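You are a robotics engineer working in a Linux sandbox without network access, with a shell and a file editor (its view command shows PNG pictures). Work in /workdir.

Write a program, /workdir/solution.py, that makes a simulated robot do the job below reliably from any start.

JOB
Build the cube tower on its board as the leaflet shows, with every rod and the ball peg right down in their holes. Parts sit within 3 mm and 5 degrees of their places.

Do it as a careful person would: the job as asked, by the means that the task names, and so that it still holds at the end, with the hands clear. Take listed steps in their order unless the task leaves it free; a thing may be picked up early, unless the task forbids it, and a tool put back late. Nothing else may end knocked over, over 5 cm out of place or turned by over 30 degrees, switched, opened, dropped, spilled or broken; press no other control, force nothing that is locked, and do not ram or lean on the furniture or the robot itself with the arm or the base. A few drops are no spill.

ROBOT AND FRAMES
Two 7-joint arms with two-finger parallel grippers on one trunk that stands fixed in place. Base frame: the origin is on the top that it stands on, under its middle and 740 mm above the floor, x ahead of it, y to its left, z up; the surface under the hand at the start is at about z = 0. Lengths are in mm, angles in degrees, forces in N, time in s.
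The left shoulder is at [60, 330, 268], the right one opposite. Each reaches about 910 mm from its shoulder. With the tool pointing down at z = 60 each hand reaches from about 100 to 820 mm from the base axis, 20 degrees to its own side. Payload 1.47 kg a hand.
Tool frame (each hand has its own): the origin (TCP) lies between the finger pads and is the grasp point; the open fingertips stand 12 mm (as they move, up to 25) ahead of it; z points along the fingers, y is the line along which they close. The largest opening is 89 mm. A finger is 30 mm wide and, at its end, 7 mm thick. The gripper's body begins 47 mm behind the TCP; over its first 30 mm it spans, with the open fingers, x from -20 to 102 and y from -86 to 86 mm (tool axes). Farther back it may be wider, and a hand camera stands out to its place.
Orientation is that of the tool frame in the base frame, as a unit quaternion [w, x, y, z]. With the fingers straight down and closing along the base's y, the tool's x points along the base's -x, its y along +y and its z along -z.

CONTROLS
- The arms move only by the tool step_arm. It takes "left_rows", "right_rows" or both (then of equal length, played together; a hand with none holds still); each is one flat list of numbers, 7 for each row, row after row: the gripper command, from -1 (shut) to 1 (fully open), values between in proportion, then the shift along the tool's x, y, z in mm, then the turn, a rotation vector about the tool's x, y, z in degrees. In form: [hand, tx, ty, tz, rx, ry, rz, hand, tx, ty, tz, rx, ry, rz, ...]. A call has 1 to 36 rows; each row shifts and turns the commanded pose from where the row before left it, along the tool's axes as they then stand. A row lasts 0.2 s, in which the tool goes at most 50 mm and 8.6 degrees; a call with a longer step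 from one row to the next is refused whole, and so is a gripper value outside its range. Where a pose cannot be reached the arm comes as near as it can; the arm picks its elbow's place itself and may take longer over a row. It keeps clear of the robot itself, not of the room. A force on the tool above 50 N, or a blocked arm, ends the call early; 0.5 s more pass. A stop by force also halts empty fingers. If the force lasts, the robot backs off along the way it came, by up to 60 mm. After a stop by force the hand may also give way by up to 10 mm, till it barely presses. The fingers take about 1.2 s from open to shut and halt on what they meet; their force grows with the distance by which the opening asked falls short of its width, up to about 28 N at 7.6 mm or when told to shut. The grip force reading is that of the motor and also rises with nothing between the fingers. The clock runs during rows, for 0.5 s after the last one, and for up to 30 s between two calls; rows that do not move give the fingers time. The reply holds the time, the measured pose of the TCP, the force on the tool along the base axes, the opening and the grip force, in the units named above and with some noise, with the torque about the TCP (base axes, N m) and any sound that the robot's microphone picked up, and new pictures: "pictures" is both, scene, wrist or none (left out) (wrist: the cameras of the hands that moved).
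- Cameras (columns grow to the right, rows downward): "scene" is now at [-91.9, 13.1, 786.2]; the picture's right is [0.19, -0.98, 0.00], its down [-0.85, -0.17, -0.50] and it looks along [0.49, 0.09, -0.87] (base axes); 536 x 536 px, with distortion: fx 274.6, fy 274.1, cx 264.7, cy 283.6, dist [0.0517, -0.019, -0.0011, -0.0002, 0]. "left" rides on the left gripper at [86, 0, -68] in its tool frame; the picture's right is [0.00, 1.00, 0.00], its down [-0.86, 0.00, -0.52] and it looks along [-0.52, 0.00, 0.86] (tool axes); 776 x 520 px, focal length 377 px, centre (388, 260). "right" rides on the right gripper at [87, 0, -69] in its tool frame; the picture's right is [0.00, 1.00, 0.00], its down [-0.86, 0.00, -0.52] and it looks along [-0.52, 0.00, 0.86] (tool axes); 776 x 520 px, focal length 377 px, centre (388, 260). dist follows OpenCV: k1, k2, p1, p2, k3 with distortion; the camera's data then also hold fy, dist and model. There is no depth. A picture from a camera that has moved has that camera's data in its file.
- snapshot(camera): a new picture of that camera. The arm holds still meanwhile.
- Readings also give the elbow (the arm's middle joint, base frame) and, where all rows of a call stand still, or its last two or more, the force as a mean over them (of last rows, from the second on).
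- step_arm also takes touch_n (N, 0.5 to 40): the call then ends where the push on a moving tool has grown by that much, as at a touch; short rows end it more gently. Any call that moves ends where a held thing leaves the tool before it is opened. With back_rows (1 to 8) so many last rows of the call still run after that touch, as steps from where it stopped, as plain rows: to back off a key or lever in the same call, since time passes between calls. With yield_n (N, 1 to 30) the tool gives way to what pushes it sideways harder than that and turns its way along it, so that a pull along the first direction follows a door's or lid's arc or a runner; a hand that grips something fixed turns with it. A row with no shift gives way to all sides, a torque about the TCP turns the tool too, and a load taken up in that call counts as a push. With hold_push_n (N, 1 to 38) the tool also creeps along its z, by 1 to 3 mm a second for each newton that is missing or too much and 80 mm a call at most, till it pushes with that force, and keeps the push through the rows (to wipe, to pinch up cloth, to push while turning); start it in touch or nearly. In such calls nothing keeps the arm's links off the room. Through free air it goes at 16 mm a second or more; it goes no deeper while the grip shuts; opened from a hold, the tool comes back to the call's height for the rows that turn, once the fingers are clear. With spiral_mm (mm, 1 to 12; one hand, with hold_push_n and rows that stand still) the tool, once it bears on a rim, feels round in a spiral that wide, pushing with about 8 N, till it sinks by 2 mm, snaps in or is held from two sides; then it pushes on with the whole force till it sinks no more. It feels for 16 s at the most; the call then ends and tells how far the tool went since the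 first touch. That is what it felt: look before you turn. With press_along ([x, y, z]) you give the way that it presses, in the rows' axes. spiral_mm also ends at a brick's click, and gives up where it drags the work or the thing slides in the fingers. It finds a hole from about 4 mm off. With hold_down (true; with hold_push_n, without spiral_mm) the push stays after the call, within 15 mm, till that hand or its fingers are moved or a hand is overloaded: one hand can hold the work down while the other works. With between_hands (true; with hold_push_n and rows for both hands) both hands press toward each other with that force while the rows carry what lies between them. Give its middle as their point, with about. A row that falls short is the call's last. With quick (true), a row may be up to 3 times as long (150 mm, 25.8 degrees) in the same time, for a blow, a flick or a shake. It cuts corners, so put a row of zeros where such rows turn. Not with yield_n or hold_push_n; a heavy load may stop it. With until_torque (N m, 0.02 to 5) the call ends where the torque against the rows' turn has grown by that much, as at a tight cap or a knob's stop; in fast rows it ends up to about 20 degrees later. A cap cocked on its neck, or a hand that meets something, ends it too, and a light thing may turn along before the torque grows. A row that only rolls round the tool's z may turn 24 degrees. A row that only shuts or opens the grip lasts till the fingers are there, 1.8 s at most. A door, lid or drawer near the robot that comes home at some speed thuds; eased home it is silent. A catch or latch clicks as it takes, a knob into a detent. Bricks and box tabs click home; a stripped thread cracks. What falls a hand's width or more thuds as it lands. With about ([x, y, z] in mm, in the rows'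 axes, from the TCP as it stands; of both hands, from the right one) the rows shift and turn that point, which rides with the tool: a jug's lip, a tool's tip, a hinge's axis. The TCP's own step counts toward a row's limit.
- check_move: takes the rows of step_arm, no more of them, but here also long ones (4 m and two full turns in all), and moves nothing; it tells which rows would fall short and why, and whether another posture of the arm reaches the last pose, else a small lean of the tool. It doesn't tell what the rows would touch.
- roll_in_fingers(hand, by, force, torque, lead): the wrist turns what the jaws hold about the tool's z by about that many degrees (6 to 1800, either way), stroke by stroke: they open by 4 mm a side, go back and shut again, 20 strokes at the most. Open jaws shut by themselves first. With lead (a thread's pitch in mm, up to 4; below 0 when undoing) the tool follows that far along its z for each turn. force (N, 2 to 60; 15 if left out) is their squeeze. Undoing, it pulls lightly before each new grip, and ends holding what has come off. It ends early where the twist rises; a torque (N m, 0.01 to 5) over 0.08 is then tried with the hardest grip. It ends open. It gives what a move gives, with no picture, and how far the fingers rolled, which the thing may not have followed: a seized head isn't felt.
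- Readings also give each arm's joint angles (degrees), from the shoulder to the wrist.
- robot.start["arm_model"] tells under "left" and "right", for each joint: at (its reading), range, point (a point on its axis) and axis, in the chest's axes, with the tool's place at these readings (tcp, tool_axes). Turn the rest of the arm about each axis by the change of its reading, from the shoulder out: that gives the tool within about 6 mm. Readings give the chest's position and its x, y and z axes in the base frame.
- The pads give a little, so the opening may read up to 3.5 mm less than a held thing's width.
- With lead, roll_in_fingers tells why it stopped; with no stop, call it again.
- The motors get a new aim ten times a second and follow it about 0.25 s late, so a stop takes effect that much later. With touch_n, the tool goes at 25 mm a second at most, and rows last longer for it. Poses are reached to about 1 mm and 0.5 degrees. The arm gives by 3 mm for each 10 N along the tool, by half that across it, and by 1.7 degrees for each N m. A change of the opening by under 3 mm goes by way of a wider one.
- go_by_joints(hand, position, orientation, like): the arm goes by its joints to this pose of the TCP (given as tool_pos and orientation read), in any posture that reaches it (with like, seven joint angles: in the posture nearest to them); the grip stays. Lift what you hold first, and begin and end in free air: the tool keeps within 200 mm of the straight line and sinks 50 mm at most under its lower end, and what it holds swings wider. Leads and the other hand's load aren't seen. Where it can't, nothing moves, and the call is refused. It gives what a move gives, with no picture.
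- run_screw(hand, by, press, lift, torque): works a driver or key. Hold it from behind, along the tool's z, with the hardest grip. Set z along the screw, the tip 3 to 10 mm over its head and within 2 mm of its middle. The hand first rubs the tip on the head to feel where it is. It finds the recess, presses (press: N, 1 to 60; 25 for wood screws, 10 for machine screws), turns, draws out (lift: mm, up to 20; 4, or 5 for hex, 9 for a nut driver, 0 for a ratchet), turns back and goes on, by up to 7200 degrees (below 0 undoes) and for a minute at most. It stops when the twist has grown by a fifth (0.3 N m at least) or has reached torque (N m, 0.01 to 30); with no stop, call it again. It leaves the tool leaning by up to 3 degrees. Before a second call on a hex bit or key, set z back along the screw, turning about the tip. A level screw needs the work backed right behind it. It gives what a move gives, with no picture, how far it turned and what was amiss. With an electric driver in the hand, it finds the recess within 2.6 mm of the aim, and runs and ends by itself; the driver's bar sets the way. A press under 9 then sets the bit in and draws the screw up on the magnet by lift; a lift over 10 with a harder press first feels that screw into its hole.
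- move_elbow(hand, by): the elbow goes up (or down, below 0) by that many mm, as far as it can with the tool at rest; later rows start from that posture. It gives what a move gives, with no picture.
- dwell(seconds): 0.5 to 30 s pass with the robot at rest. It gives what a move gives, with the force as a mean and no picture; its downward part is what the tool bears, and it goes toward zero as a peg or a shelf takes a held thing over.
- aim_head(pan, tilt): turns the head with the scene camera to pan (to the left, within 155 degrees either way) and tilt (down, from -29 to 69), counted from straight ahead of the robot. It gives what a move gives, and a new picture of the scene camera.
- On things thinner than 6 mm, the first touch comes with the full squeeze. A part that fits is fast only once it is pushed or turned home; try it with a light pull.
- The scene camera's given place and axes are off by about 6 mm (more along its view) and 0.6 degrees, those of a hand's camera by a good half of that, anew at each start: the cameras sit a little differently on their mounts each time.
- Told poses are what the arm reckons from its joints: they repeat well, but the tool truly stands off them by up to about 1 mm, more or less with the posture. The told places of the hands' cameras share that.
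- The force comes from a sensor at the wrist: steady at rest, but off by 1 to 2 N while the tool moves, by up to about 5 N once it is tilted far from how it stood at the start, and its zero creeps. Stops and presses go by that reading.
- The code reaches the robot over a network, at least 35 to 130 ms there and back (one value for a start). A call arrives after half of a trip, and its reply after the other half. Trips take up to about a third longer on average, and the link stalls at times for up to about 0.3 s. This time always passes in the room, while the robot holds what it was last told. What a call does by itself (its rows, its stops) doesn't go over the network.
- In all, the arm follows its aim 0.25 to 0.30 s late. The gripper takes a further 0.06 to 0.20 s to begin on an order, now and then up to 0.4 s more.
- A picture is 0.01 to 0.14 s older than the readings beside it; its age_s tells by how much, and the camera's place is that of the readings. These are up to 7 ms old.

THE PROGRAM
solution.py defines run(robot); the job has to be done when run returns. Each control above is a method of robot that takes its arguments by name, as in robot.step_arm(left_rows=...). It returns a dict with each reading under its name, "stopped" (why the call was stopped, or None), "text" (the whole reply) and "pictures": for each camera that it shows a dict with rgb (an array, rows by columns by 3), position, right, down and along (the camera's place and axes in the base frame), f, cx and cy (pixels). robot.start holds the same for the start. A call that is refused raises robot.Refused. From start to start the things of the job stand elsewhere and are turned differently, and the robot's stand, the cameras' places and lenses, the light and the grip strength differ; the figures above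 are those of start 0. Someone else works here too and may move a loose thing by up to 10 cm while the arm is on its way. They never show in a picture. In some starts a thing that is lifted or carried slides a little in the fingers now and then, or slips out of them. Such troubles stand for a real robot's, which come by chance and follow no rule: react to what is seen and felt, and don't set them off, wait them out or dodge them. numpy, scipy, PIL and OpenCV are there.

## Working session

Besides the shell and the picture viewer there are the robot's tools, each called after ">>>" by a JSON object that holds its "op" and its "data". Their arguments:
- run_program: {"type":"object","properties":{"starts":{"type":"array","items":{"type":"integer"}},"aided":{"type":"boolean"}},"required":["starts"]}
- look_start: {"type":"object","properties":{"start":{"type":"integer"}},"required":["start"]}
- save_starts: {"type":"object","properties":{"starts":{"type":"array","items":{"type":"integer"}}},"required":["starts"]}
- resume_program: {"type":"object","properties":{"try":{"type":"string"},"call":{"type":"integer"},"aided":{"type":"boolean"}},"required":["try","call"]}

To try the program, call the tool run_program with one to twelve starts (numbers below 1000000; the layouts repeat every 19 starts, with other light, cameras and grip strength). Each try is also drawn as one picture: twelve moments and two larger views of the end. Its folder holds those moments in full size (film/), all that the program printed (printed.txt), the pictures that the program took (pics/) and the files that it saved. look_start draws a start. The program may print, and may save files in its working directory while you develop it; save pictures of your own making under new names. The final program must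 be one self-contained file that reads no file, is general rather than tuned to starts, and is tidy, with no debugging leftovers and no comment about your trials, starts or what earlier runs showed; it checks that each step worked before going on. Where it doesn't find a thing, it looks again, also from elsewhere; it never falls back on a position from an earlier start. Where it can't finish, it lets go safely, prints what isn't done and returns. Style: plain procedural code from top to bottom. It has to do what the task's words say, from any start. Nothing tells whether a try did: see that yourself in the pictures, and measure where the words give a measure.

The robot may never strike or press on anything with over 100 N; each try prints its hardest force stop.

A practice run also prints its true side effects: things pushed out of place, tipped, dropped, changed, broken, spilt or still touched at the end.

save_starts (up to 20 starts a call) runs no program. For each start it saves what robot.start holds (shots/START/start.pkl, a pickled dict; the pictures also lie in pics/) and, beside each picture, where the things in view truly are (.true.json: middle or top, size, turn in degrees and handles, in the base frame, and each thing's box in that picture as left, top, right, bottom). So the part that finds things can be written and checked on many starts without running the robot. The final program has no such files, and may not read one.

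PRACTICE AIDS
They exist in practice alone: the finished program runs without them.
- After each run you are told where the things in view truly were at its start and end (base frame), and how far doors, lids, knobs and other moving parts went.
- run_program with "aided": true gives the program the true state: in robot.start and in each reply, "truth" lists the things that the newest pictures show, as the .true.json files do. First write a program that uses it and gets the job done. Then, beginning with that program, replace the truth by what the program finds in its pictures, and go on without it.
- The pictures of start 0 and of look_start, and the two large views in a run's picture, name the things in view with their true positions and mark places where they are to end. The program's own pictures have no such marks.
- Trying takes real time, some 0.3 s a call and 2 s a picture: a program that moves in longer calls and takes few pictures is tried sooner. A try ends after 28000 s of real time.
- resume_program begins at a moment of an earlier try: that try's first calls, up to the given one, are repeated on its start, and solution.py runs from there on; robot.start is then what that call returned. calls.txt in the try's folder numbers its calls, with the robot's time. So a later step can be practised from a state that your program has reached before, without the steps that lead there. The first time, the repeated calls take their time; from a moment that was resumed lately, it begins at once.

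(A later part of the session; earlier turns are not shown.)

View /workdir/v/a.png

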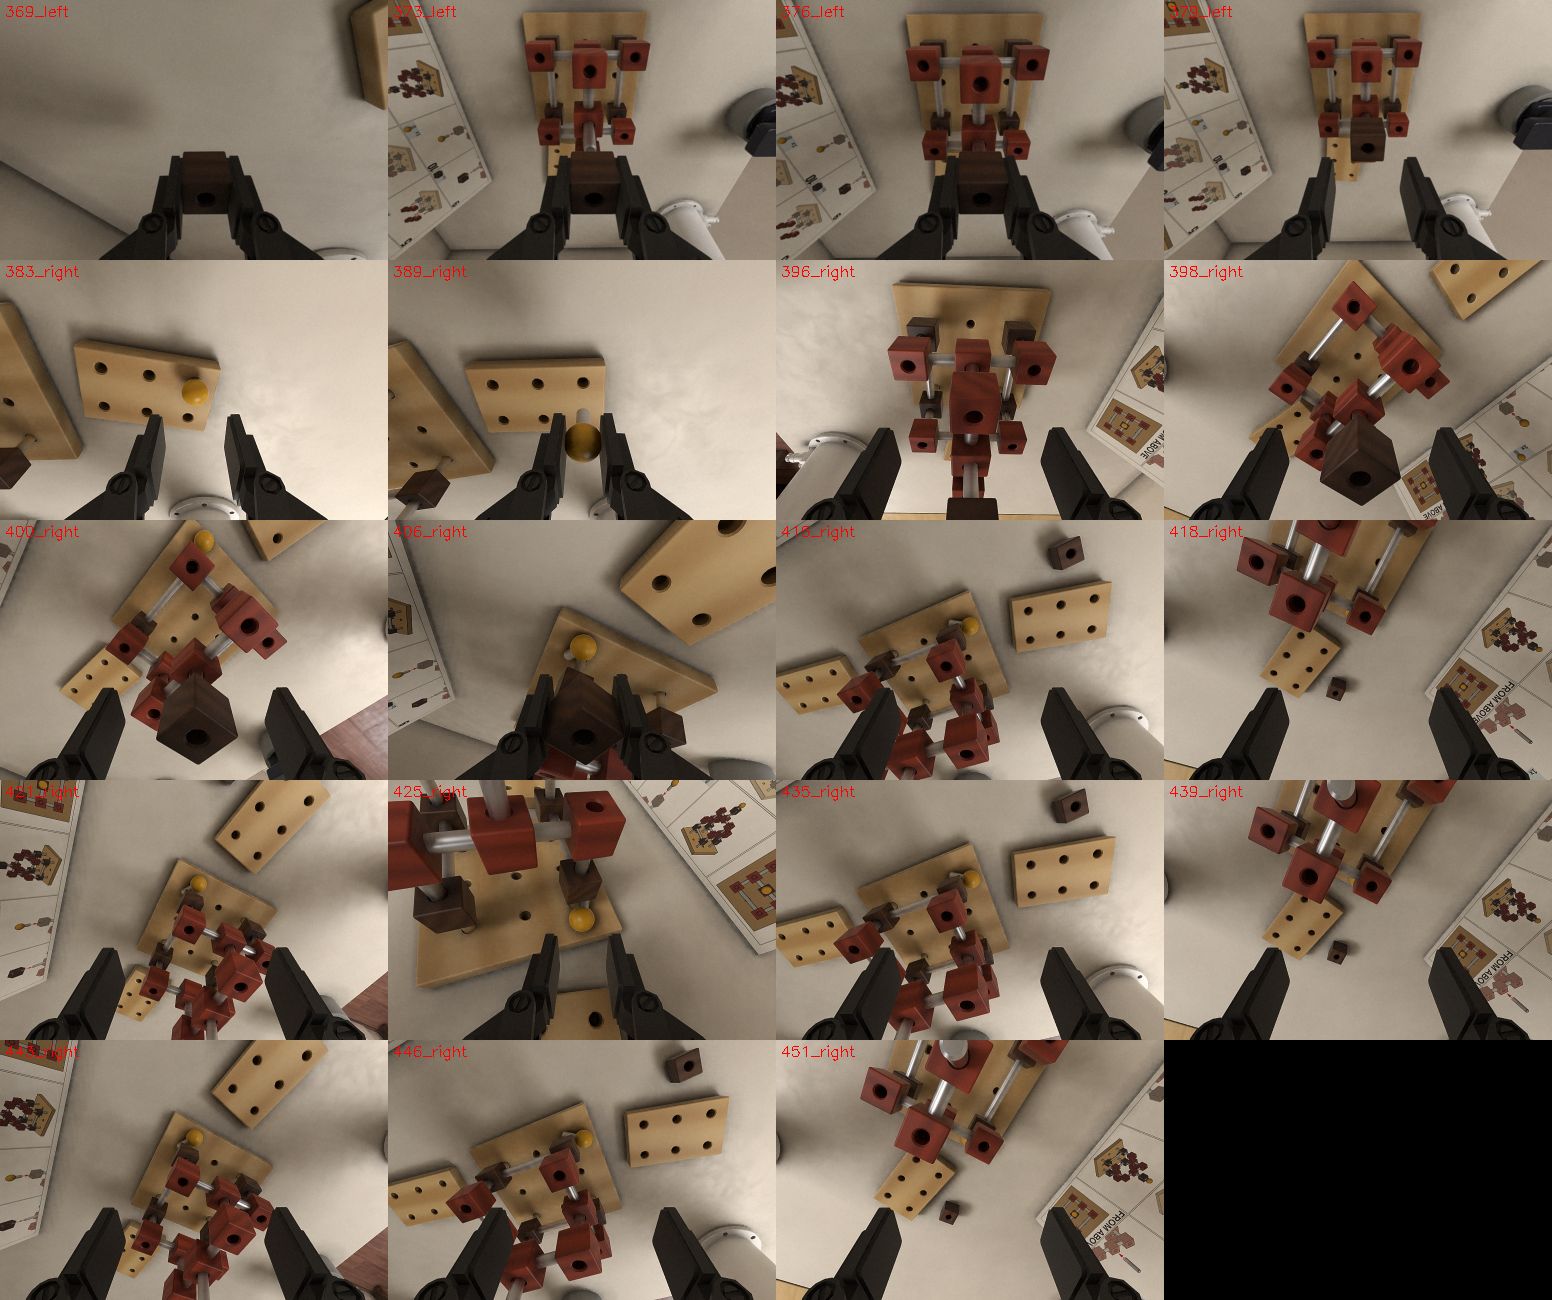

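```bash
cd /workdir; cat src/40_move.py src/60_start.py
```

```text
# ---------------------------------------------------------------- moving

def read_pose(reading, hand):
    w, x, y, z = reading[hand + "_orientation"]
    turn = Rotation.from_quat([x, y, z, w]).as_rotvec(degrees=True)
    return pose(reading[hand + "_tool_pos"], turn)


def tool_pose(job, hand):
    return read_pose(job.reading, hand)


def joints(job, hand):
    return np.array(job.reading[hand + "_joint angles"], float)


def opening_now(job, hand):
    return job.reading[hand + "_opening"]


def after_move(job, hand, start, goal):
    """Keeps track of the commanded pose. True if a touch ended the move; other stops raise."""
    arm, reached = job.arm[hand], tool_pose(job, hand)
    stop = job.reading["stopped"] or ""
    if arm.load is not None and opening_now(job, hand) < arm.load.width - 5:
        stop = "the %s slipped out of the fingers" % NAMES[arm.load.kind]
        arm.load, job.lost_at = None, reached[:3, 3]
    if "as much as was asked" in stop:
        way = goal[:3, 3] - start[:3, 3]
        arm.aim = between(start, goal, (reached[:3, 3] - start[:3, 3]) @ way / (way @ way))
        return True
    if stop or any("out of reach" in key for key in job.reading):
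        arm.aim = reached
        raise Trouble(stop or "the %s arm fell short" % hand)
    arm.aim = goal
    return False


def command(job, control, **arguments):
    """Calls one of the robot's controls and keeps its reply; a refusal is a trouble."""
    try:
        job.reading = control(**arguments)
    except job.robot.Refused as refusal:
        raise Trouble(str(refusal))


def move_through(job, hand, poses, **options):
    """Moves through these poses, a row for each. True if a touch ended the move early."""
    arm = job.arm[hand]
    poses = [arm.aim] + poses + poses[-1:]
    for first in range(0, len(poses) - 1, 36):
        piece = poses[first:first + 37]
        rows = []
        for here, there in zip(piece, piece[1:]):
            step = inverse(here) @ there
            rows += [arm.opening / 44.5 - 1, *step[:3, 3], *turn_between(np.eye(4), step)]
        command(job, job.robot.step_arm, **{hand + "_rows": [float(v) for v in rows]}, **options)
        if after_move(job, hand, piece[0], piece[-1]):
            return True
    return False


def glide(job, hand, goal, pace=25.0, **options):
    """Moves straight to goal, by pace mm a row. True if a touch ended the move early."""
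    start = job.arm[hand].aim
    rows = max(distance(start, goal) / pace, np.linalg.norm(turn_between(start, goal)) / 7, 1)
    shares = np.linspace(0, 1, int(np.ceil(rows)) + 1)[1:]
    return move_through(job, hand, [between(start, goal, share) for share in shares], **options)


def set_grip(job, hand, opening):
    arm = job.arm[hand]
    if opening != arm.opening:
        arm.opening = opening
        glide(job, hand, arm.aim)


def swing(job, hand, posture):
    """Goes by the joints to this posture."""
    arm = job.arm[hand]
    goal = forward(arm, posture[None])[0][0]
    x, y, z, w = Rotation.from_matrix(goal[:3, :3]).as_quat()
    command(job, job.robot.go_by_joints, hand=hand, position=goal[:3, 3].tolist(),
            orientation=[float(v) for v in (w, x, y, z)], like=posture.tolist())
    after_move(job, hand, arm.aim, goal)


def travel(job, hand, goal, posture):
    """Takes the hand round all obstacles to goal, where it stands in this posture."""
    arm = job.arm[hand]
    way = plan_way(job, hand, goal, posture)
    if way is None:
        raise Trouble("no free way for the %s hand" % hand)
    top, stops = way
    if distance(arm.aim, top) > 1:
        glide(job, hand, top)
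    for stop in stops:
        swing(job, hand, stop)
    if distance(arm.aim, goal) > 0.5:
        glide(job, hand, goal)


def go_to_any(job, hand, goals):
    """Takes the hand to an early one of these poses where it has room. False if it gets to none."""
    arm, load, blocks = job.arm[hand], job.arm[hand].load, obstacles(job, hand)
    room = hand_gaps(np.array(goals), arm.opening, blocks, load).min(1)
    choices = []
    for rank in np.flatnonzero(room >= 10)[:12]:
        posture, cost = best_posture(job, hand, [goals[rank]], arm.opening, blocks)
        if posture is not None:
            choices.append((cost + 3 * rank, goals[rank], posture))
    for _, goal, posture in sorted(choices, key=lambda choice: choice[0])[:6]:
        try:
            travel(job, hand, goal, posture)
            return True
        except Trouble as trouble:
            print("Trying another way:", trouble)
            if arm.load is not load:
                raise
    return False


def park(job, hand):
    """Puts a hand high on its own side, out of the other's way."""
    side = SIDE[hand]
    y = side * 290 if job.board is None else min(job.board.T[1, 3] + side * 430, job.wall - 170)
    goals = [pointing_down((x, y - side * inward, 340), yaw)
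             for inward in (0, 50) for x in (350, 420) for yaw in (0, -side * 60)]
    if min(distance(job.arm[hand].aim, goal) for goal in goals) > 5:
        if not go_to_any(job, hand, goals):
            raise Trouble("the %s hand cannot get out of the way" % hand)


def take_turn(job, hand):
    """Clears the table for this hand."""
    if job.busy != hand:
        park(job, OTHER[hand])
        job.busy = hand


# ---------------------------------------------------------------- getting to know the table

def look(job, hand, goals):
    """A picture from the first of these tool poses that the hand can get to: none, or one."""
    take_turn(job, hand)
    return [mask_leaflet(job, hand_view(job, hand))] if go_to_any(job, hand, goals) else []


def bearing(job, hand, point):
    """The yaw at which the wrist is in the middle of its range, with the hand over point."""
    return heading(np.asarray(point) - job.arm[hand].shoulder)


def look_down(job, hand, point, reach=380.0, turn=0.0):
    """A picture of the table round this point, from above."""
    ahead = bearing(job, hand, point) + turn
    return look(job, hand, [viewpoint(job, hand, point, reach + more, ahead + by, lean)
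                            for more, lean in ((0, -6), (0, 6), (90, -6), (180, -6))
                            for by in (0, 50, -50, 100, -100)])


def locate_board(job):
    """Finds the board roughly with the scene camera, turning the head if need be."""
    for pan in (None, 0, 25, -25):
        reply = job.reading if pan is None else job.robot.aim_head(pan=pan, tilt=58)
        view = new_view(reply["pictures"]["scene"])
        job.board = find_board(view)
        if job.board is not None:
            return view
    raise Trouble("the board is not to be seen")


def move_tower(job, old, new):
    """Notes that the whole tower has slid on the table, taking a part of it from old to new."""
    turn = pose(turn=UP * turn_between(old, new)[2])
    slide = shifted(turn, (new[:3, 3] - apply(turn, old[:3, 3])) * (1, 1, 0))
    for item in [job.board] + job.built + job.slots:
        item.T = slide @ item.T


def locate_tower(job, hand):
    """Measures anew where the board stands, from above."""
    board = job.board
    reach = 360 + max(item.T[2, 3] for item in [board] + job.built)
    layers = [("wood", patch(87, 87, 20, hollow=16), 1),
              ("wood", patch(104, 104, 10, hollow=8), -1)]
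    yaws = heading(board.T[:3, 0]) + np.arange(-44, 45, 2)
    views = []
    for turn in (0, 80, -80):
        views += look_down(job, hand, board.T[:3, 3], reach, turn)
    if views:
        for _, T in peaks(match(views, around(board.T[:2, 3], 130), 2, yaws, layers), 0.3, most=1):
            move_tower(job, board.T, T)
            fit = refine(board, views, LEVEL, 5, screens(job, board))
            print("   tower", _, fit.T[:3, 3].round(1), heading(fit.T[:3, 0]), fit.support, fit.share)  # dbg
            move_tower(job, board.T, fit.T)


def locate_wall(job):
    """Looks for the wall while the left arm is over the board, where it does not hide it."""
    for pan in (None, 30, 55):
        reply = (job.robot.snapshot(camera="scene") if pan is None
                 else job.robot.aim_head(pan=pan, tilt=50))
        wall = find_wall([new_view(reply["pictures"]["scene"])])
        if wall is not None:
            job.wall = wall - 10
            return


def learn_camera(job, hand):
    """Measures the board, and how the hand's camera sits, in pictures from several sides."""
    for more in (0, 40, 20):
        middle, views = job.board.T[:3, 3], []
        ahead = bearing(job, hand, middle)
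        for turn, height, back in ((-100, 190, 0), (0, 110, 0), (100, 190, 0), (0, 220, 50)):
            goals = [pointing_down(middle + UP * (height + more + up), ahead + turn * share)
                     for up in (0, 60) for share in (1, 0.6)]
            views += look(job, hand, [goal @ pose((-back, 0, 0)) for goal in goals])
        board, fix = calibrate(job.board, views)
        if board is not None:
            job.arm[hand].camera_fix, job.board.T = fix, board.T
            return
        locate_tower(job, hand)
    raise Trouble("the %s camera does not make out the board's holes" % hand)


def locate_leaflet(job, hand):
    views = []
    for aside in (0, 150, -150):
        point = job.board.T[:3, 3] + (300, aside, 60)
        views += look(job, hand, [viewpoint(job, hand, point, 440, 180 + by * SIDE[hand], lean)
                                  for lean in (20, 10) for by in (10, 30, 50)])
        leaflet = find_leaflet(views, job.board)
        if leaflet is not None:
            job.things.append(leaflet)
            job.unseen = job.unseen[:1]
            return


def table_area(job):
    x, y = job.board.T[:2, 3]
    return max(x - 380, 10), x + 440, y - 590, y + 590


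def survey(job, hand, turn=0.0, reach=380.0):
    """Pictures of this hand's side of the table."""
    x, y = job.board.T[:2, 3]
    views = []
    for ahead, aside in ((-120, 150), (-120, 400), (130, 400), (130, 150)):
        views += look_down(job, hand, (x + ahead, y + SIDE[hand] * aside, 0), reach, turn)
    return views


def inspect(job, point, turn, least):
    """Looks from three sides for all that is lacking round a point of the table."""
    hand = job.busy if SIDE[job.busy] * point[1] > -130 else OTHER[job.busy]
    take_turn(job, hand)
    set_grip(job, hand, 89.0)
    views = []
    for reach, by in ((280, 0), (300, 90), (300, -90)):
        views += look_down(job, hand, point, reach, turn + by)
    if not views:
        return
    check_things(job, views, point)
    take_stock(job, views, around(point, 300), ["rack"])
    for kind in WIDTH:
        if lacking(job, kind) and len(views) > 1:
            find_fallen(job, kind, views, point, least)
    take_stock(job, views, around(point, 300))


def search(job):
    """Looks for what is lacking: where something was last lost, then farther and farther off."""
    x, y = job.board.T[:2, 3]
    start = (job.board.T[:3, 3] if job.lost_at is None else job.lost_at) * (1, 1, 0)
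    spots = plane_grid((max(x - 200, 130), x + 20, x + 220), y + np.arange(-450, 451, 225), 0)
    spots = [start] + sorted(spots.reshape(-1, 3), key=lambda spot: np.linalg.norm(spot - start))
    for turn, least in ((0, 0.5), (45, 0.42)):
        for spot in spots:
            if missing(job):
                inspect(job, spot, turn, least)
        if missing(job) and not turn:
            job.things, job.failed = [item for item in job.things if not item.fallen], []
    job.given_up = missing(job)


def learn_table(job):
    view = locate_board(job)
    centres, radii, _ = robot_balls(job.arm["left"], joints(job, "left")[None], 89.0)
    job.wall = max((find_wall([view]) or 465) - 10, (centres[0, :, 1] + radii).max() + 11)
    x, y = job.board.T[:2, 3]
    job.things.append(job.board)
    job.unseen = [block(pose(), (3000, 3000, 60)), block(pose((x + 350, y, 0)), (150, 400, 135)),
                  block(pose((x + 400, y, 0)), (125, 400, 265))]
    learn_camera(job, "left")
    locate_wall(job)
    locate_leaflet(job, "left")
    views = survey(job, "left")
    job.wall = (find_wall(views) or job.wall + 6) - 6
    learn_camera(job, "right")
    take_stock(job, views + survey(job, "right"), table_area(job))
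    for turn, hand in product((70, -70), HANDS[::-1]):
        if missing(job):
            take_stock(job, survey(job, hand, turn, 330), table_area(job))
    job.unseen = job.unseen[1:]
```

```bash
cd /workdir; cat src/20_room.py src/30_arm.py
```

```text
# ---------------------------------------------------------------- shapes, for keeping clear

SHEET = pose((0, 0, 3), (LEAFLET_SLOPE, 0, 0))  # from the middle of the leaflet's front edge


def thing(kind, T, rack=None, **more):
    """A thing at pose T; a rod may stand in a rack, and a part may have fallen and rest askew."""
    return SimpleNamespace(kind=kind, T=T, rack=rack, fallen=False, askew=False, **more)


def block(T, half, rounding=0.0, margin=2.0):
    """An obstacle: a box grown by rounding, which the robot stays off by margin."""
    return T, np.array(half, float), rounding, margin


def blocks_of(item):
    kind, T = item.kind, item.T
    if kind in CUBES:
        bar = block(T, (CUBES[kind][-1], 0, 0), ROD_RADIUS)
        return [block(T @ pose((x, 0, 0)), [CUBE_HALF] * 3) for x in CUBES[kind]] + [bar]
    if kind == "rod":
        return [block(T, (1.5, 1.5, ROD_HALF - 3.5), 3.5)]
    if kind == "peg":
        return [block(T, (0, 0, 0), BALL_RADIUS), block(T @ pose((0, 0, -15)), (0, 0, 10), 5)]
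    if kind == "leaflet":
        sheet = T @ SHEET @ pose((0, LEAFLET_HEIGHT / 2, -10))
        return [block(sheet, (LEAFLET_WIDTH / 2, LEAFLET_HEIGHT / 2, 10), margin=6),
                block(T @ pose((0, 135, 0)), (LEAFLET_WIDTH / 2, 65, 100), margin=6),
                block(T @ pose((0, 690, 0)), (2000, 500, 2000), margin=0)]
    return [block(T, BOARD_HALF if kind == "board" else RACK_HALF, margin=0.5)]


def all_blocks(items):
    return [one for item in items for one in blocks_of(item)]


def holes_of(item):
    """Where the upper holes of the board, a rack, a link or the cube are."""
    if item.kind in CUBES:
        return apply(item.T, [(x, 0, np.sign(item.T[2, 2]) * CUBE_HALF) for x in CUBES[item.kind]])
    return apply(item.T, BOARD_HOLES if item.kind == "board" else RACK_HOLES)


def balls_of(kind):
    """Spheres (x, y, z, radius) that hold a part, in its own frame."""
    if kind in CUBES:
        corners = [(x + a, b, c, 10) for x in CUBES[kind] for a, b, c in product((-7, 7), repeat=3)]
        bar = [(x, 0, 0, 7) for x in np.arange(CUBES[kind][0], CUBES[kind][-1], 12.5)]
        return np.array(corners + bar, float)
    if kind == "rod":
        return np.array([(0, 0, z, 6) for z in np.linspace(-20, 20, 6)], float)
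    return np.array([(0, 0, 0, 12), (0, 0, -17, 6), (0, 0, -26, 6)], float)


def fingertip(opening):
    """How far the fingertips stand ahead of the TCP."""
    return np.sqrt(55.0 ** 2 - (opening / 2 - 8.0) ** 2) - 30.0


def finger_balls(opening):
    """Spheres that hold the two fingers, in the tool frame."""
    tip, balls = fingertip(opening), []
    for back, out, radius, xs in ((3.5, 3.7, 3.5, (-11.5, -4, 4, 11.5)), (11, 4, 4, (-11, 0, 11)),
                                  (20, 4.5, 4.5, (-11, 0, 11)), (31, 6.5, 6.5, (-9, 0, 9)),
                                  (43, 8, 8, (-8, 8)), (55, 14, 13, (-6, 6)),
                                  (65, 27, 16, (-5, 5))):
        balls += [(x, s * (opening / 2 + out), tip - back, radius) for x in xs for s in (1, -1)]
    return np.array(balls)


def hand_balls(opening, load=None):
    """Spheres that hold the gripper, its camera and what it carries, in the tool frame."""
    body = [(0, y, -72, 27) for y in (-35, 0, 35)] + [(0, y, -108, 38) for y in (-18, 18)]
    camera = [(x, y, z, 17) for x, z in ((88, -62), (70, -68), (80, -90)) for y in (-11, 11)]
    balls = [finger_balls(opening), body, camera, [(52, 0, -112, 22), (0, 0, -150, 46)]]
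    if load is not None:
        own = balls_of(load.kind)
        balls.append(np.c_[apply(load.T, own[:, :3]), own[:, 3]])
    return np.vstack(balls)


# Spheres that hold an arm at zero angles: link, x, y (outward) and z from the shoulder, radius.
ARM_BALLS = np.array([
    (1, 0, 0, -210, 52), (1, 0, 0, -140, 50), (1, 0, 0, -70, 50), (1, 0, 0, 0, 54),
    (2, 0, -70, 0, 50), (2, 0, -72, 65, 48), (2, 0, -70, 125, 48), (2, 0, 0, 170, 52),
    (3, 15, 0, 230, 50), (3, 52, 0, 293, 54),
    (4, 52, 72, 293, 50), (4, 10, 72, 335, 50), (4, -25, 65, 380, 48), (4, -25, 0, 410, 52),
    (5, -25, 0, 480, 48), (5, -25, 40, 560, 42), (5, -25, 60, 635, 42),
    (6, -25, 0, 635, 45), (6, -101, 0, 635, 50), (6, -101, 0, 690, 47)], float)


def gaps(centres, radii, blocks):
    """For each set of spheres (N, K, 3), the least gap beyond the margin to each block."""
    least = np.empty((len(centres), len(blocks)))
    for k, (T, half, rounding, margin) in enumerate(blocks):
        out = np.abs((centres - T[:3, 3]) @ T[:3, :3]) - half
        spans = np.linalg.norm(np.maximum(out, 0), axis=-1) + np.minimum(out.max(-1), 0)
        least[:, k] = (spans - radii).min(1) - rounding - margin
    return least


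def obstacles(job, hand, without=None, other_arm=True, tight=False):
    """The wall, the table, the robot's mast and other arm, and all known things."""
    blocks = [block(pose((0, job.wall + 500, 0)), (3000, 500, 3000), margin=10),
              block(pose((0, 0, -500)), (3000, 3000, 500), margin=0.3),
              block(pose(), (0, 0, 60), 58, margin=6), block(pose(), (0, 0, 900), 40, margin=6),
              block(pose((35, 0, 230)), (35, 25, 30), margin=6)]
    blocks += [block(arm.foot, (45, 45, 0), 20, margin=4) for arm in job.arm.values()]
    other = OTHER[hand]
    centres, radii, links = robot_balls(job.arm[other], joints(job, other)[None], 89.0)
    blocks += [block(pose(centre), (0, 0, 0), radius, margin=28)
               for centre, radius, link in zip(centres[0], radii, links)
               if radius > 15 and (other_arm or link == 1)]
    for item in job.things + job.built:
        if item is not without:
            blocks += [(*one[:3], 0.0) if tight else one for one in blocks_of(item)]
    return blocks + job.unseen


def hand_gaps(poses, opening, blocks, load=None):
    """For each tool pose, the least gap between the hand and each block."""
    balls = hand_balls(opening, load)
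    centres = balls[:, :3] @ np.swapaxes(poses[:, :3, :3], 1, 2) + poses[:, None, :3, 3]
    return gaps(centres, balls[:, 3], blocks)


# ---------------------------------------------------------------- the arm's joints

def new_arm(start, hand):
    """An arm's joint axes, tool pose and spheres at zero angles, and its running state."""
    model = start["arm_model"][hand]
    chest = np.array(start["chest position"], float)
    tool = pose(chest + model["tcp"])
    tool[:3, :3] = Rotation.from_matrix(np.transpose(model["tool_axes"])).as_matrix()
    arm = SimpleNamespace(axes=unit(np.array(model["axis"], float)), tool=tool,
                          points=chest + model["point"], limits=np.array(model["range"], float))
    links = link_poses(arm, -np.array([model["at"]], float))[0]
    arm.axes = np.array([links[k, :3, :3] @ arm.axes[k] for k in range(7)])
    arm.points = np.array([apply(links[k], arm.points[k]) for k in range(7)])
    arm.tool = links[7] @ tool
    arm.shoulder, arm.foot = arm.points[0], pose(arm.points[0] * (1, 1, 0))
    arm.balls = arm.shoulder + ARM_BALLS[:, 1:4] * (1, SIDE[hand], 1)
    arm.aim = read_pose(start, hand)
    arm.opening, arm.load, arm.avoided = 89.0, None, []
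    arm.mount = inverse(arm.aim) @ told_camera(start["pictures"][hand])
    arm.camera_fix = np.eye(4)
    return arm


def link_poses(arm, q):
    """How each of the eight links is displaced at these joint angles (N, 7)."""
    links = np.tile(np.eye(4), (len(q), 8, 1, 1))
    for k in range(7):
        step = np.tile(np.eye(4), (len(q), 1, 1))
        turns = Rotation.from_rotvec(np.outer(q[:, k], arm.axes[k]), degrees=True)
        step[:, :3, :3] = turns.as_matrix()
        step[:, :3, 3] = arm.points[k] - step[:, :3, :3] @ arm.points[k]
        links[:, k + 1] = links[:, k] @ step
    return links


def forward(arm, q):
    """Tool poses and Jacobians (per radian; a radian of turn counts as 150 mm)."""
    links = link_poses(arm, q)
    tools = links[:, 7] @ arm.tool
    axes = np.einsum("nkij,kj->nki", links[:, :7, :3, :3], arm.axes)
    points = np.einsum("nkij,kj->nki", links[:, :7, :3, :3], arm.points) + links[:, :7, :3, 3]
    sweep = np.cross(axes, tools[:, None, :3, 3] - points)
    return tools, np.swapaxes(np.concatenate([sweep, 150 * axes], 2), 1, 2)


def follow(arm, q, goal, free=1.0):
    """Where the joints go, by least motion, as the tool moves to goal; and whether it arrives."""
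    q = np.array(q, float)
    for _ in range(60):
        tools, J = forward(arm, q)
        miss = np.c_[goal[:3, 3] - tools[:, :3, 3], 150 * np.radians(turn_between(tools, goal))]
        arrived = np.linalg.norm(miss, axis=1) < 0.1
        if arrived.all():
            break
        J = J * free
        Jt = np.swapaxes(J, 1, 2)
        step = np.degrees(Jt @ np.linalg.solve(J @ Jt + 4 * np.eye(6), miss[..., None]))[..., 0]
        q += step * np.minimum(1, 10 / (np.abs(step).max(1, keepdims=True) + 1e-9))
    return q, arrived


def postures(arm, goal):
    """Joint angles that reach goal: elbow up, and swung by steps to either side."""
    wrist = apply(goal, (0, 0, -245))
    q = np.array([[heading(wrist - arm.shoulder) * arm.axes[0, 2], -10, 0, 130, 0, 60, 0]])
    upright = forward(arm, q)[0][0]
    q[0, 6] = turn_between(upright, pointing_down((0, 0, 0), facing(goal)))[2]
    q[0, 6] *= -arm.axes[6, 2]
    q, arrived = follow(arm, q, goal, free=np.array([1, 1, 0.05, 1, 1, 1, 1]))
    if not arrived[0]:
        return np.empty((0, 7))
    found = [q]
    q = np.repeat(q, 2, 0)
    way = np.linalg.svd(forward(arm, q)[1])[2][0, -1] * np.array([[1], [-1]])
    for _ in range(6):
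        q, arrived = follow(arm, q + 24 * way, goal)
        found.append(q[arrived])
        slack = np.linalg.svd(forward(arm, q)[1])[2][:, -1]
        way = slack * np.sign((slack * way).sum(1, keepdims=True))
    found = np.vstack(found)
    found[:, ::2] = (found[:, ::2] + 180) % 360 - 180
    return found


def robot_balls(arm, q, opening, load=None):
    """Centres (N, K, 3), radii and link numbers of the spheres of an arm and its hand."""
    hand = hand_balls(opening, load)
    points = np.vstack([arm.balls, apply(arm.tool, hand[:, :3])])
    number = np.r_[ARM_BALLS[:, 0], np.full(len(hand), 7)].astype(int)
    links = link_poses(arm, q)[:, number]
    centres = np.einsum("nkij,kj->nki", links[..., :3, :3], points) + links[..., :3, 3]
    return centres, np.r_[ARM_BALLS[:, 4], hand[:, 3]], number


def arm_gaps(arm, q, opening, blocks):
    """For each posture, the least gap of the arm's links to the room, and of the hand to them."""
    centres, radii, number = robot_balls(arm, q, opening)
    moving, inner, outer = (number > 1) & (number < 7), number < 3, number > 4
    room = gaps(centres[:, moving], radii[moving], blocks).min(1)
    spans = np.linalg.norm(centres[:, inner, None] - centres[:, None, outer], axis=-1)
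    return np.minimum(room, (spans - radii[inner, None] - radii[outer]).min((1, 2)) - 8)


def joint_room(arm, q):
    """How far each posture is from a joint's end, or from a straight wrist or elbow."""
    ends = np.minimum(q - arm.limits[:, 0], arm.limits[:, 1] - q).min(1)
    return np.minimum.reduce([ends - 2, np.abs(q[:, 5]) - 8, q[:, 3] - 35])


def line(start, goal, spacing=20.0):
    """Poses along the straight way from start to goal, both included."""
    length = max(distance(start, goal), 3 * np.linalg.norm(turn_between(start, goal)))
    return [between(start, goal, s) for s in np.linspace(0, 1, int(length / spacing) + 2)]


def trace(arm, q, poses, opening, blocks):
    """Postures q carried along poses: where they end, and how much room they had on the way."""
    steps, arrived = [], np.ones(len(q), bool)
    for T in poses:
        q, there = follow(arm, q, T)
        steps.append(q)
        arrived &= there
    steps = np.vstack(steps)
    room = np.minimum(arm_gaps(arm, steps, opening, blocks), 2 * joint_room(arm, steps))
    return q, np.where(arrived, room.reshape(len(poses), -1).min(0), -1e3)


def best_posture(job, hand, poses, opening, blocks):
    """The roomiest joint angles at the first pose from which the arm can follow the others."""
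    arm = job.arm[hand]
    q = postures(arm, poses[0])
    q = q[joint_room(arm, q) > 0]
    if not len(q):
        return None, np.inf
    room = trace(arm, q, poses, opening, blocks)[1]
    cost = np.maximum(0, 30 - room) + 0.05 * (np.abs(q[:, 2]) + np.abs(q[:, 4]))
    for avoided in arm.avoided:
        cost += 30 * (np.abs(q - avoided).max(1) < 25)
    cost[room <= 0] = np.inf
    k = cost.argmin()
    return (q[k], cost[k]) if np.isfinite(cost[k]) else (None, np.inf)


def swing_room(arm, start, end, blocks):
    """The least gap on the way by the joints between two postures."""
    share = np.linspace(0, 1, int(np.abs(end - start).max() / 2.5) + 3)[:, None]
    q = start + (end - start) * share
    tools = forward(arm, q)[0]
    places = tools[:, :3, 3]
    bulge = np.linalg.norm(places - places[0] - share * (places[-1] - places[0]), axis=1).max()
    sag = min(places[0, 2], places[-1, 2]) - places[:, 2].min()
    hand = hand_gaps(tools, arm.opening, blocks, arm.load)
    spare = (hand - np.minimum(hand[[0, -1]].min(0) - 1, 12)).min()
    return min(spare, arm_gaps(arm, q, arm.opening, blocks).min(), 170 - bulge, 40 - sag)


def way_up(arm, start, posture, height, blocks):
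    """The pose and posture at the top of a free way up to this height, slanting if need be."""
    rise = max(0, height - start[2, 3])
    near = hand_gaps(start[None], arm.opening, blocks, arm.load)[0]
    room_now = trace(arm, posture[None], [start], arm.opening, blocks)[1][0]
    for slant in np.vstack([0 * UP, 0.5 * ring(8)])[:9 if rise > 30 else 1]:
        poses = line(start, shifted(start, rise * (UP + slant)))
        room = hand_gaps(np.array(poses), arm.opening, blocks, arm.load)
        if (room >= np.minimum(near - 1, 0)).all() and room[-1, 1:].min() >= 8:
            top, arm_room = trace(arm, posture[None], poses, arm.opening, blocks)
            if arm_room[0] >= min(0, room_now - 2):
                return SimpleNamespace(T=poses[-1], posture=top[0], room=min(0, arm_room[0]))
    return None


def plan_way(job, hand, goal, posture):
    """A way to goal: up as far as needed, across by the joints, and down; or None."""
    arm, blocks = job.arm[hand], obstacles(job, hand)
    random, tops, ends = np.random.default_rng(0), [], []
    for height in max(arm.aim[2, 3], goal[2, 3]) + np.array([-400, -60, 0, 25, 55, 90, 140, 200]):
        top = way_up(arm, arm.aim, joints(job, hand), height, blocks)
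        end = way_up(arm, goal, posture, height, blocks)
        if top and end and swing_room(arm, top.posture, end.posture, blocks) >= top.room - 2:
            return top.T, [end.posture]
        tops += [top] * bool(top)
        ends += [end] * bool(end)
    for spread, _ in product((8, 16, 30) if tops and ends else (), range(80)):
        top, end = (found[-1 - random.integers(min(len(found), 4))] for found in (tops, ends))
        via = (top.posture + end.posture) / 2 + random.normal(0, spread, 7)
        if (joint_room(arm, via[None])[0] > 0
                and swing_room(arm, top.posture, via, blocks) >= top.room - 2
                and swing_room(arm, via, end.posture, blocks) >= -2):
            return top.T, [via, end.posture]
    return None
```

```bash
cd /workdir; cat src/70_grasp.py src/58_fallen.py
```

```text
# ---------------------------------------------------------------- choosing a grasp

TURNS = {"rod": 18, "peg": 18, "cube": 4, "red": 2, "brown": 2}  # in how many ways it looks alike
DETOUR = 200  # the cost of setting a part down to grip it anew
LEANS = (0, -12, 12, -24, 24, -36, -48)
FINGER_LEVEL = {"rod": -3, "peg": -12, "cube": -10, "red": -10, "brown": -10}
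SIDE_LEANS = {"rod": (-90, -80, -70), "peg": (-90, -75, -60), "cube": (-90, -75, -60)}


def new_grip(kind, lean, level, roll=0, yaw=0):
    """A tool pose in a part's frame; the fingers reach down to level, and not past the part's side.

    Only a grip that is neither rolled nor turned serves to put the part in.
    """
    sine, cosine = abs(np.sin(np.radians(lean))), np.cos(np.radians(lean))
    beyond = 10 * sine + 15 * cosine + 1 - WIDTH[kind] / 2 if lean <= -60 else 0
    pad = (-max(beyond, 0), 0, level + 10 * cosine + 15 * sine)
    T = pose(turn=(roll, 0, 0)) @ pointing_down(pad, yaw, lean) @ pose((0, 0, -15))
    return SimpleNamespace(T=T, width=WIDTH[kind], direct=roll == yaw == 0)


def grips_on(kind):
    """Grips from above; and from the side, for a part that has fallen over."""
    grips = [new_grip(kind, lean, FINGER_LEVEL[kind]) for lean in LEANS]
    grips += [new_grip(kind, lean, -10) for lean in SIDE_LEANS.get(kind, ())]
    if kind == "rod":
        grips.append(new_grip(kind, -90, 8))
    elif kind == "red":
        grips += [new_grip(kind, 0, 6.5, roll, 90) for roll in range(-90, 91, 30)]
        grips += [new_grip(kind, lean, 2, roll) for lean in (0, -30) for roll in (90, -90)]
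    elif kind == "brown":
        grips += [new_grip(kind, lean, -5, roll)
                  for lean in (0, -24) for roll in (90, 60, 30, -30, -60, -90)]
    return grips


def pinches(kind):
    """Wherever the fingers can close on a part: the point, the direction and the width."""
    across = ring(24)[:12]
    if kind in CUBES:
        faces = np.eye(3)[0 if kind == "cube" else 1:]
        return [((x, 0, 0), axis, 2 * CUBE_HALF) for x in CUBES[kind] for axis in faces]
    if kind == "rod":
        sides = [(UP * z, axis, 2 * ROD_RADIUS) for z in (-18, 0, 18) for axis in across]
        return sides + [(0 * UP, UP, 2 * ROD_HALF)]
    ball = [(0 * UP, unit(axis + rise * UP), 2 * BALL_RADIUS)
            for axis in ring(18) for rise in (0.1, 0.6, 1.5)]
    return ball + [(-22 * UP, axis, 2 * ROD_RADIUS) for axis in across]


def odd_grips(item, blocks):
    """Grips that just get a part out of a tight spot, each with its cost."""
    choices = np.array(list(product((0, 180), range(-60, 61, 15), (0, -5, 5, -10, 10), (9, 4))))
    moves = np.array([pose(turn=UP * flip) @ pose(turn=(0, lean, 0)) @ pose((aside, 0, depth))
                      for flip, lean, aside, depth in choices])
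    near = [one for one in blocks if gaps(item.T[None, None, :3, 3], 0, [one]) < 260]
    found = []
    for point, axis, width in pinches(item.kind):
        axis = item.T[:3, :3] @ axis
        level = pointing_down(apply(item.T, point), heading(axis) + 90)
        frame = placed(pose(turn=turn_onto(level[:3, 1], axis)) @ level, level[:3, 3])
        tools = frame @ moves @ pose((0, 0, -fingertip(width)))
        tilts = angle_between(tools[:, :3, 2], -UP)
        if tilts.min() < 55:
            room = hand_gaps(tools, width + 5, near).min(1)
            costs = 0.3 * tilts + abs(choices[:, 2]) - 2 * choices[:, 3] - 4 * np.minimum(room, 4)
            found += [(costs[k] + 40, SimpleNamespace(T=inverse(item.T) @ tools[k], width=width,
                                                      direct=False))
                      for k in np.flatnonzero((room >= 0) & (tilts < 65))]
    return sorted(found, key=lambda option: option[0])[:80]


def alike(kind, T):
    """The poses in which a part looks as it does at T."""
    flips = (0,) if kind == "peg" else (0, 180)
    return [T @ pose(turn=(flip, 0, 0)) @ pose(turn=UP * yaw)
            for flip in flips for yaw in np.arange(TURNS[kind]) * 360 / TURNS[kind]]


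def approach(tool, way):
    return np.array([shifted(tool, way * by) for by in (HOVER, 38, 25, 14, 6, 0)])


def way_out(tool, opening, blocks, load):
    """The direction in which a hand gets clear: up, or else back along its fingers; or None."""
    for way in (upward(tool), -tool[:3, 2]):
        room = hand_gaps(approach(tool, way), opening, blocks, load)
        if (room >= np.minimum(room[-1] - 1, 0)).all():
            return way
    return None


def own_blocks(item):
    """A part as an obstacle to the hand that takes it."""
    return [(T, half, rounding, -3.0) for T, half, rounding, _ in blocks_of(item)]


def best_station(job, hand, places, grip, blocks, plays=(16, 8), item=None):
    """Of these poses of a part, the one at which a hand with this grip has most room.

    The hand has to get there and back. Gives the cost, the part's pose, the opening of the
    fingers, the way off the part and the posture at HOVER along that way; or None.
    """
    options, own = [], [] if item is None else own_blocks(item)
    for place, play in product(places, plays):
        tool, opening = place @ grip.T, grip.width + play
        way = upward(tool)
        if item is not None and item.fallen:
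            way = way_out(tool, opening, blocks, thing(item.kind, inverse(grip.T)))
        if way is None:
            continue
        room = hand_gaps(approach(tool, way), opening, blocks + own).min(0)
        if room.min() >= 0:
            twist = abs((facing(tool) - bearing(job, hand, tool[:3, 3]) + 180) % 360 - 180)
            cost = 4 * max(0, 6 - room[2:].min()) + (16 - play) + 0.03 * twist
            options.append(SimpleNamespace(cost=cost, place=place, opening=opening, way=way))
    best = None
    for option in sorted(options, key=lambda option: option.cost):
        if best is not None and option.cost > best.cost - 4:
            break
        poses = approach(option.place @ grip.T, option.way)[[0, 2, 5]]
        option.posture, effort = best_posture(job, hand, poses, option.opening, blocks)
        option.cost += effort
        if option.cost < (np.inf if best is None else best.cost):
            best = option
    return best


def put_station(job, hand, slot, grip, blocks):
    places = [place for place in alike(slot.kind, slot.T) if place[2, 2] > 0]
    return best_station(job, hand, places, grip, blocks) if grip.direct else None


def grip_options(job, item, tight):
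    """The grips that come at a part from above, each with a cost and the poses that it suits."""
    places, options = alike(item.kind, item.T), []
    for grip in grips_on(item.kind):
        tilts = np.array([tilt(place @ grip.T) for place in places])
        cost = 0.45 * tilts.min() + (0.15 * tilt(grip.T) if grip.direct else DETOUR)
        if tilts.min() < 50:
            options.append((cost, grip, np.array(places)[tilts < tilts.min() + 8]))
    if tight:
        blocks = obstacles(job, job.busy, item, True, True) + own_blocks(item)
        options += [(cost + DETOUR, grip, [item.T]) for cost, grip in odd_grips(item, blocks)]
    return options


def plan_grasp(job, item, slot, hands, tight=False):
    """The hand and grip with which a part is best taken up and put in its slot, or None.

    Where no grip does both, the part will first be set down elsewhere, which is a detour.
    Where there is no room at all, the fingers may pass more tightly and grip it anyhow.
    """
    hands = sorted(hands, key=lambda hand: np.linalg.norm(job.arm[hand].shoulder - item.T[:3, 3]))
    options = [(cost + 8 * hands.index(hand) + 60 * tight, hand, grip, places)
               for cost, grip, places in grip_options(job, item, tight) for hand in hands]
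    best = None
    for cost, hand, grip, places in sorted(options, key=lambda option: option[0]):
        if best is not None and cost > best.cost - 4:
            break
        blocks = obstacles(job, hand, item, job.busy == hand, tight)
        station = best_station(job, hand, places, grip, blocks, (8, 5) if tight else (16, 8), item)
        if station is not None and (best is None or cost + station.cost < best.cost):
            put = put_station(job, hand, slot, grip, obstacles(job, hand, item, job.busy == hand))
            cost += station.cost + (DETOUR * grip.direct if put is None else put.cost)
            if best is None or cost < best.cost:
                best = SimpleNamespace(cost=cost, hand=hand, grip=grip, take=station, item=item,
                                       tight=tight)
    return best if best or tight else plan_grasp(job, item, slot, hands, True)


def choose_part(job, slot, hands=HANDS):
    """A grasp on a part for this slot; those near the tower go first, while it is still low."""
    def off_board(item):
        return np.abs(apply(inverse(job.board.T), item.T[:3, 3])[:2]).max() - BOARD_HALF[0]

    items, plans = loose(job, slot.kind), []
    for item in sorted(items, key=lambda item: off_board(item) + 300 * setbacks(job, item)):
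        plan = plan_grasp(job, item, slot, hands)
        if plan is not None:
            in_the_way = item.fallen and off_board(item) < 60 and setbacks(job, item) < 2
            if plan.cost < 45 or in_the_way:
                return plan
            plans.append(plan)
    return min(plans, key=lambda plan: plan.cost + 60 * setbacks(job, plan.item), default=None)


def slots_of(job):
    """The leaflet's places, in order, each with its kind of part and its pose."""
    foot = shifted(job.board.T, -UP * BOARD_HALF[2])
    return [thing(kind, foot @ pose((x, y, height), (0, 0, direction)))
            for kind, places, height, direction in STEPS for x, y in places]


# ---------------------------------------------------------------- finding a part that has fallen

ANY_WAY = [4, 4, 4, 6, 6, 6]  # how far a rough guess of a fallen part may be off


def plain_edges(job, view):
    """A mask that is 0 along the edges of the board and the racks, and 1 elsewhere."""
    mask = np.ones_like(view.clear)
    for item in [job.board] + loose(job, "rack"):
        half = blocks_of(item)[0][1]
        for points, _ in box_edges(np.zeros(3), half, apply(inverse(item.T), view.T[:3, 3])):
            pixels = np.clip(project(view, apply(item.T, points)), -4000, 4000)
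            cv2.polylines(mask, [np.int32(pixels)], False, 0, 6)
    return mask


def bar_middles(view, radius, mask):
    """How much each pixel lies midway between two straight edges, at this distance from both."""
    colours = np.float32(cv2.GaussianBlur(view.rgb, (0, 0), 0.7) @ CONTRAST)
    slopes = [cv2.Sobel(colours, -1, *order, scale=1 / 8) for order in ((1, 0), (0, 1))]
    size, best = view.clear.shape[::-1], 0
    for x, y, _ in ring(24)[:12]:
        stroke = np.zeros((15, 15), np.float32)
        cv2.line(stroke, *np.int32(np.round(7 + np.outer((7, -7), (y, -x)))), 1)
        slope = cv2.filter2D(slopes[0] * float(x) + slopes[1] * float(y), -1, stroke / stroke.sum())
        edge = cv2.dilate(mask * above(np.linalg.norm(slope, axis=2), 0.018, 0.02), np.ones((2, 2)))
        sides = [cv2.warpAffine(edge, np.array([[1, 0, by * x], [0, 1, by * y]]), size)
                 for by in (radius, -radius)]
        best = np.maximum(best, np.minimum(*sides))
    return best


def votes(job, kind, views, grid):
    """How much the views show, at each point of a grid, a piece of an unknown such part."""
    total, count = 0, 0.6
    blocks = all_blocks(item for item in job.things + job.built if item.kind in WIDTH)
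    blocks += [block(arm.foot, (55, 55, 10)) for arm in job.arm.values()]
    for view in views:
        depth = (grid[..., 0, :].mean((0, 1)) - view.T[:3, 3]) @ view.T[:3, 2]
        scale = view.focal[0] / (depth - 15)
        if kind == "rod":
            likeness = bar_middles(view, ROD_RADIUS * scale, plain_edges(job, view))
        else:
            likeness = cv2.GaussianBlur(looks(view, kind), (0, 0), 8 * scale)
        unknown = view.clear.copy()
        for T, half, rounding, _ in blocks:
            cover(unknown, project(view, apply(T, CORNERS * (half + rounding + 1))), 0)
        pixels = project(view, grid)
        trust = sample(unknown, pixels)
        total, count = total + trust * sample(likeness, pixels), count + trust
    return total / count


def lying(middle, axis, along):
    """The pose at middle whose y is level, and whose x (along 0) or z (along 2) is axis."""
    level = unit(np.cross(UP, axis) + (0, 1e-6, 0))
    T = pose(middle)
    T[:3, :3] = np.transpose([axis, level, np.cross(axis, level)] if along == 0
                             else [np.cross(level, axis), level, axis])
    return T


def rough_poses(job, kind, views, point, reach):
    """Poses near point, in any attitude, at which the views may show such a part; best first."""
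    step = np.array([2.0, 2.0, 3.0]) * (1 if kind == "rod" else 1.5)
    corner = np.array([point[0] - reach, point[1] - reach, 5 if kind == "rod" else 13])
    tower = [item.T[2, 3] for item in job.built if distance(item.T, pose(point)) < reach + 150]
    top = max([40] + tower) + 45
    size = ((2 * reach, 2 * reach, top) / step).astype(int)
    grid = corner + np.moveaxis(np.indices(size), 0, -1) * step
    volume = np.pad(votes(job, kind, views, grid) - 0.0004 * grid[..., 2], 1)
    marks = np.linspace(-18, 18, 7) if kind == "rod" else np.array(CUBES.get(kind, [0.0]))
    first = 0 if kind == "rod" else marks[0]
    rises = np.radians(np.arange(-40, 41, 10)) if len(marks) > 1 else []
    axes = np.vstack([UP] + [ring(36 if kind == "rod" else 90) * np.cos(rise) + UP * np.sin(rise)
                             for rise in rises])
    anchors = np.column_stack(np.unravel_index(np.argsort(-volume, axis=None)[:3000], volume.shape))
    scores = np.zeros((len(anchors), len(axes)))
    for mark in marks - first:
        cells = np.clip(anchors[:, None] + np.round(mark * axes / step).astype(int), 0, size + 1)
        scores += volume[tuple(np.moveaxis(cells, -1, 0))] / len(marks)
    scores += 0.02 * (np.abs(axes[:, 2]) % 1 < 0.01)
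    axes, scores = axes[scores.argmax(1)], scores.max(1)
    middles = corner + (anchors - 1) * step - first * axes
    poses = []
    while scores.max() > 0.25 and len(poses) < (10 if kind == "rod" else 4):
        k = scores.argmax()
        poses.append(lying(middles[k], axes[k], 0 if len(marks) in (2, 3) else 2))
        scores[np.linalg.norm(middles - middles[k], axis=1) < 12] = 0
    return poses


def resting_poses(job, kind, T):
    """Poses near T in which a part would rest level: on the table, on a thing or in a hole."""
    floors, poses, middle = [0.0], [], T[:3, 3]
    reach = PEG_REACH if kind == "peg" else ROD_HALF
    for item in job.things + job.built:
        if item.kind in CUBES or item.kind in ("board", "rack"):
            floors += [place[2, 3] + half[2] for place, half, _, _ in blocks_of(item)
                       if (np.abs(apply(inverse(place), middle)) < half)[:2].all()]
            depth = RACK_DEPTH if item.kind == "rack" else HOLE_DEPTH
            if kind == "peg" or kind == "rod" and item.kind != "rack":
                poses += [pose(hole + UP * (reach - depth)) for hole in holes_of(item)
                          if np.linalg.norm((hole - middle)[:2]) < 6]
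    for floor in floors:
        foot = np.array([*middle[:2], floor])
        if kind in CUBES:
            poses += [pose(foot + UP * CUBE_HALF, UP * (heading(T[:3, 0]) + yaw))
                      for yaw in ((0, 30, 60) if kind == "cube" else (0,))]
        elif kind == "rod" and abs(T[2, 2]) < 0.9:
            poses.append(lying(foot + UP * ROD_RADIUS, unit(T[:3, 2] * (1, 1, 0)), 2))
        else:
            poses.append(pose(foot + UP * reach))
        if kind == "peg":
            poses += [lying(foot + UP * BALL_RADIUS, unit(axis + UP / 4), 2) for axis in ring(18)]
    return [place for place in poses if abs(place[2, 3] - middle[2]) < (25 if kind == "rod" else 9)]


def askew_poses(kind, T):
    """The ways in which a part may be turned that a rough pose leaves open."""
    if kind == "peg":
        return [T] + [lying(T[:3, 3], unit(axis + UP), 2) for axis in ring(8)]
    axis = UP if kind == "cube" else np.array([1, 0, 0])
    return [T] if kind == "rod" else [T @ pose(turn=axis * angle) for angle in (0, 30, -30)]


def fit_fallen(job, item, views, level):
    """A part fitted to several views, level or askew; its support is that of the two best."""
    blocks = screens(job, item)
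    fit = refine(item, views, LEVEL if level else ANY_WAY, 5, blocks)
    if level:
        fit.T[2, 3] = item.T[2, 3]
    if item.kind in CUBES:
        turn_to_holes(job, fit, views)
    singles = [refine(fit, [view], [0.6] * 6, 2, blocks) for view in views]
    supports = sorted([0] + [one.support * min(1, one.share + 0.4) for one in singles])
    fit.support = np.mean(supports[-2:]) - (0 if level else 0.1)
    fit.fitting = sum(one.fitting for one in singles)
    fit.fallen, fit.askew = True, not level
    return fit


def rests(job, item):
    """Whether a part touches the table or another thing, and lies on this side of the wall."""
    balls = balls_of(item.kind)
    centres = apply(item.T, balls[:, :3])
    blocks = all_blocks(job.things + job.built)
    gap = min((centres[:, 2] - balls[:, 3]).min(), gaps(centres[None], balls[:, 3], blocks).min())
    return gap < 3 and centres[:, 1].max() < job.wall + 8


def find_fallen(job, kind, views, point, least):
    """Adds a part of this kind that several views show near point, however it lies."""
    hopes = [(slot.T, True) for slot in job.slots[:1] if slot.kind == kind]
    for rough in rough_poses(job, kind, views, point, 170.0):
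        hopes += [(T, True) for T in resting_poses(job, kind, rough)]
        hopes += [(T, False) for T in askew_poses(kind, rough)]
    fits = [fit_fallen(job, thing(kind, T), views, level) for T, level in hopes]
    fits = [fit for fit in fits if fit.support > least and is_new(job, fit) and rests(job, fit)]
    find_fallen.debug = fits  # dbg
    if fits:
        job.things.append(max(fits, key=lambda fit: fit.support * fit.fitting ** 0.3))
        best = job.things[-1]; print("  fallen", kind, best.T[:3, 3].round(1), round(angle_between(best.T[:3, 2], UP)), best.askew, round(best.support, 2))  # dbg
```

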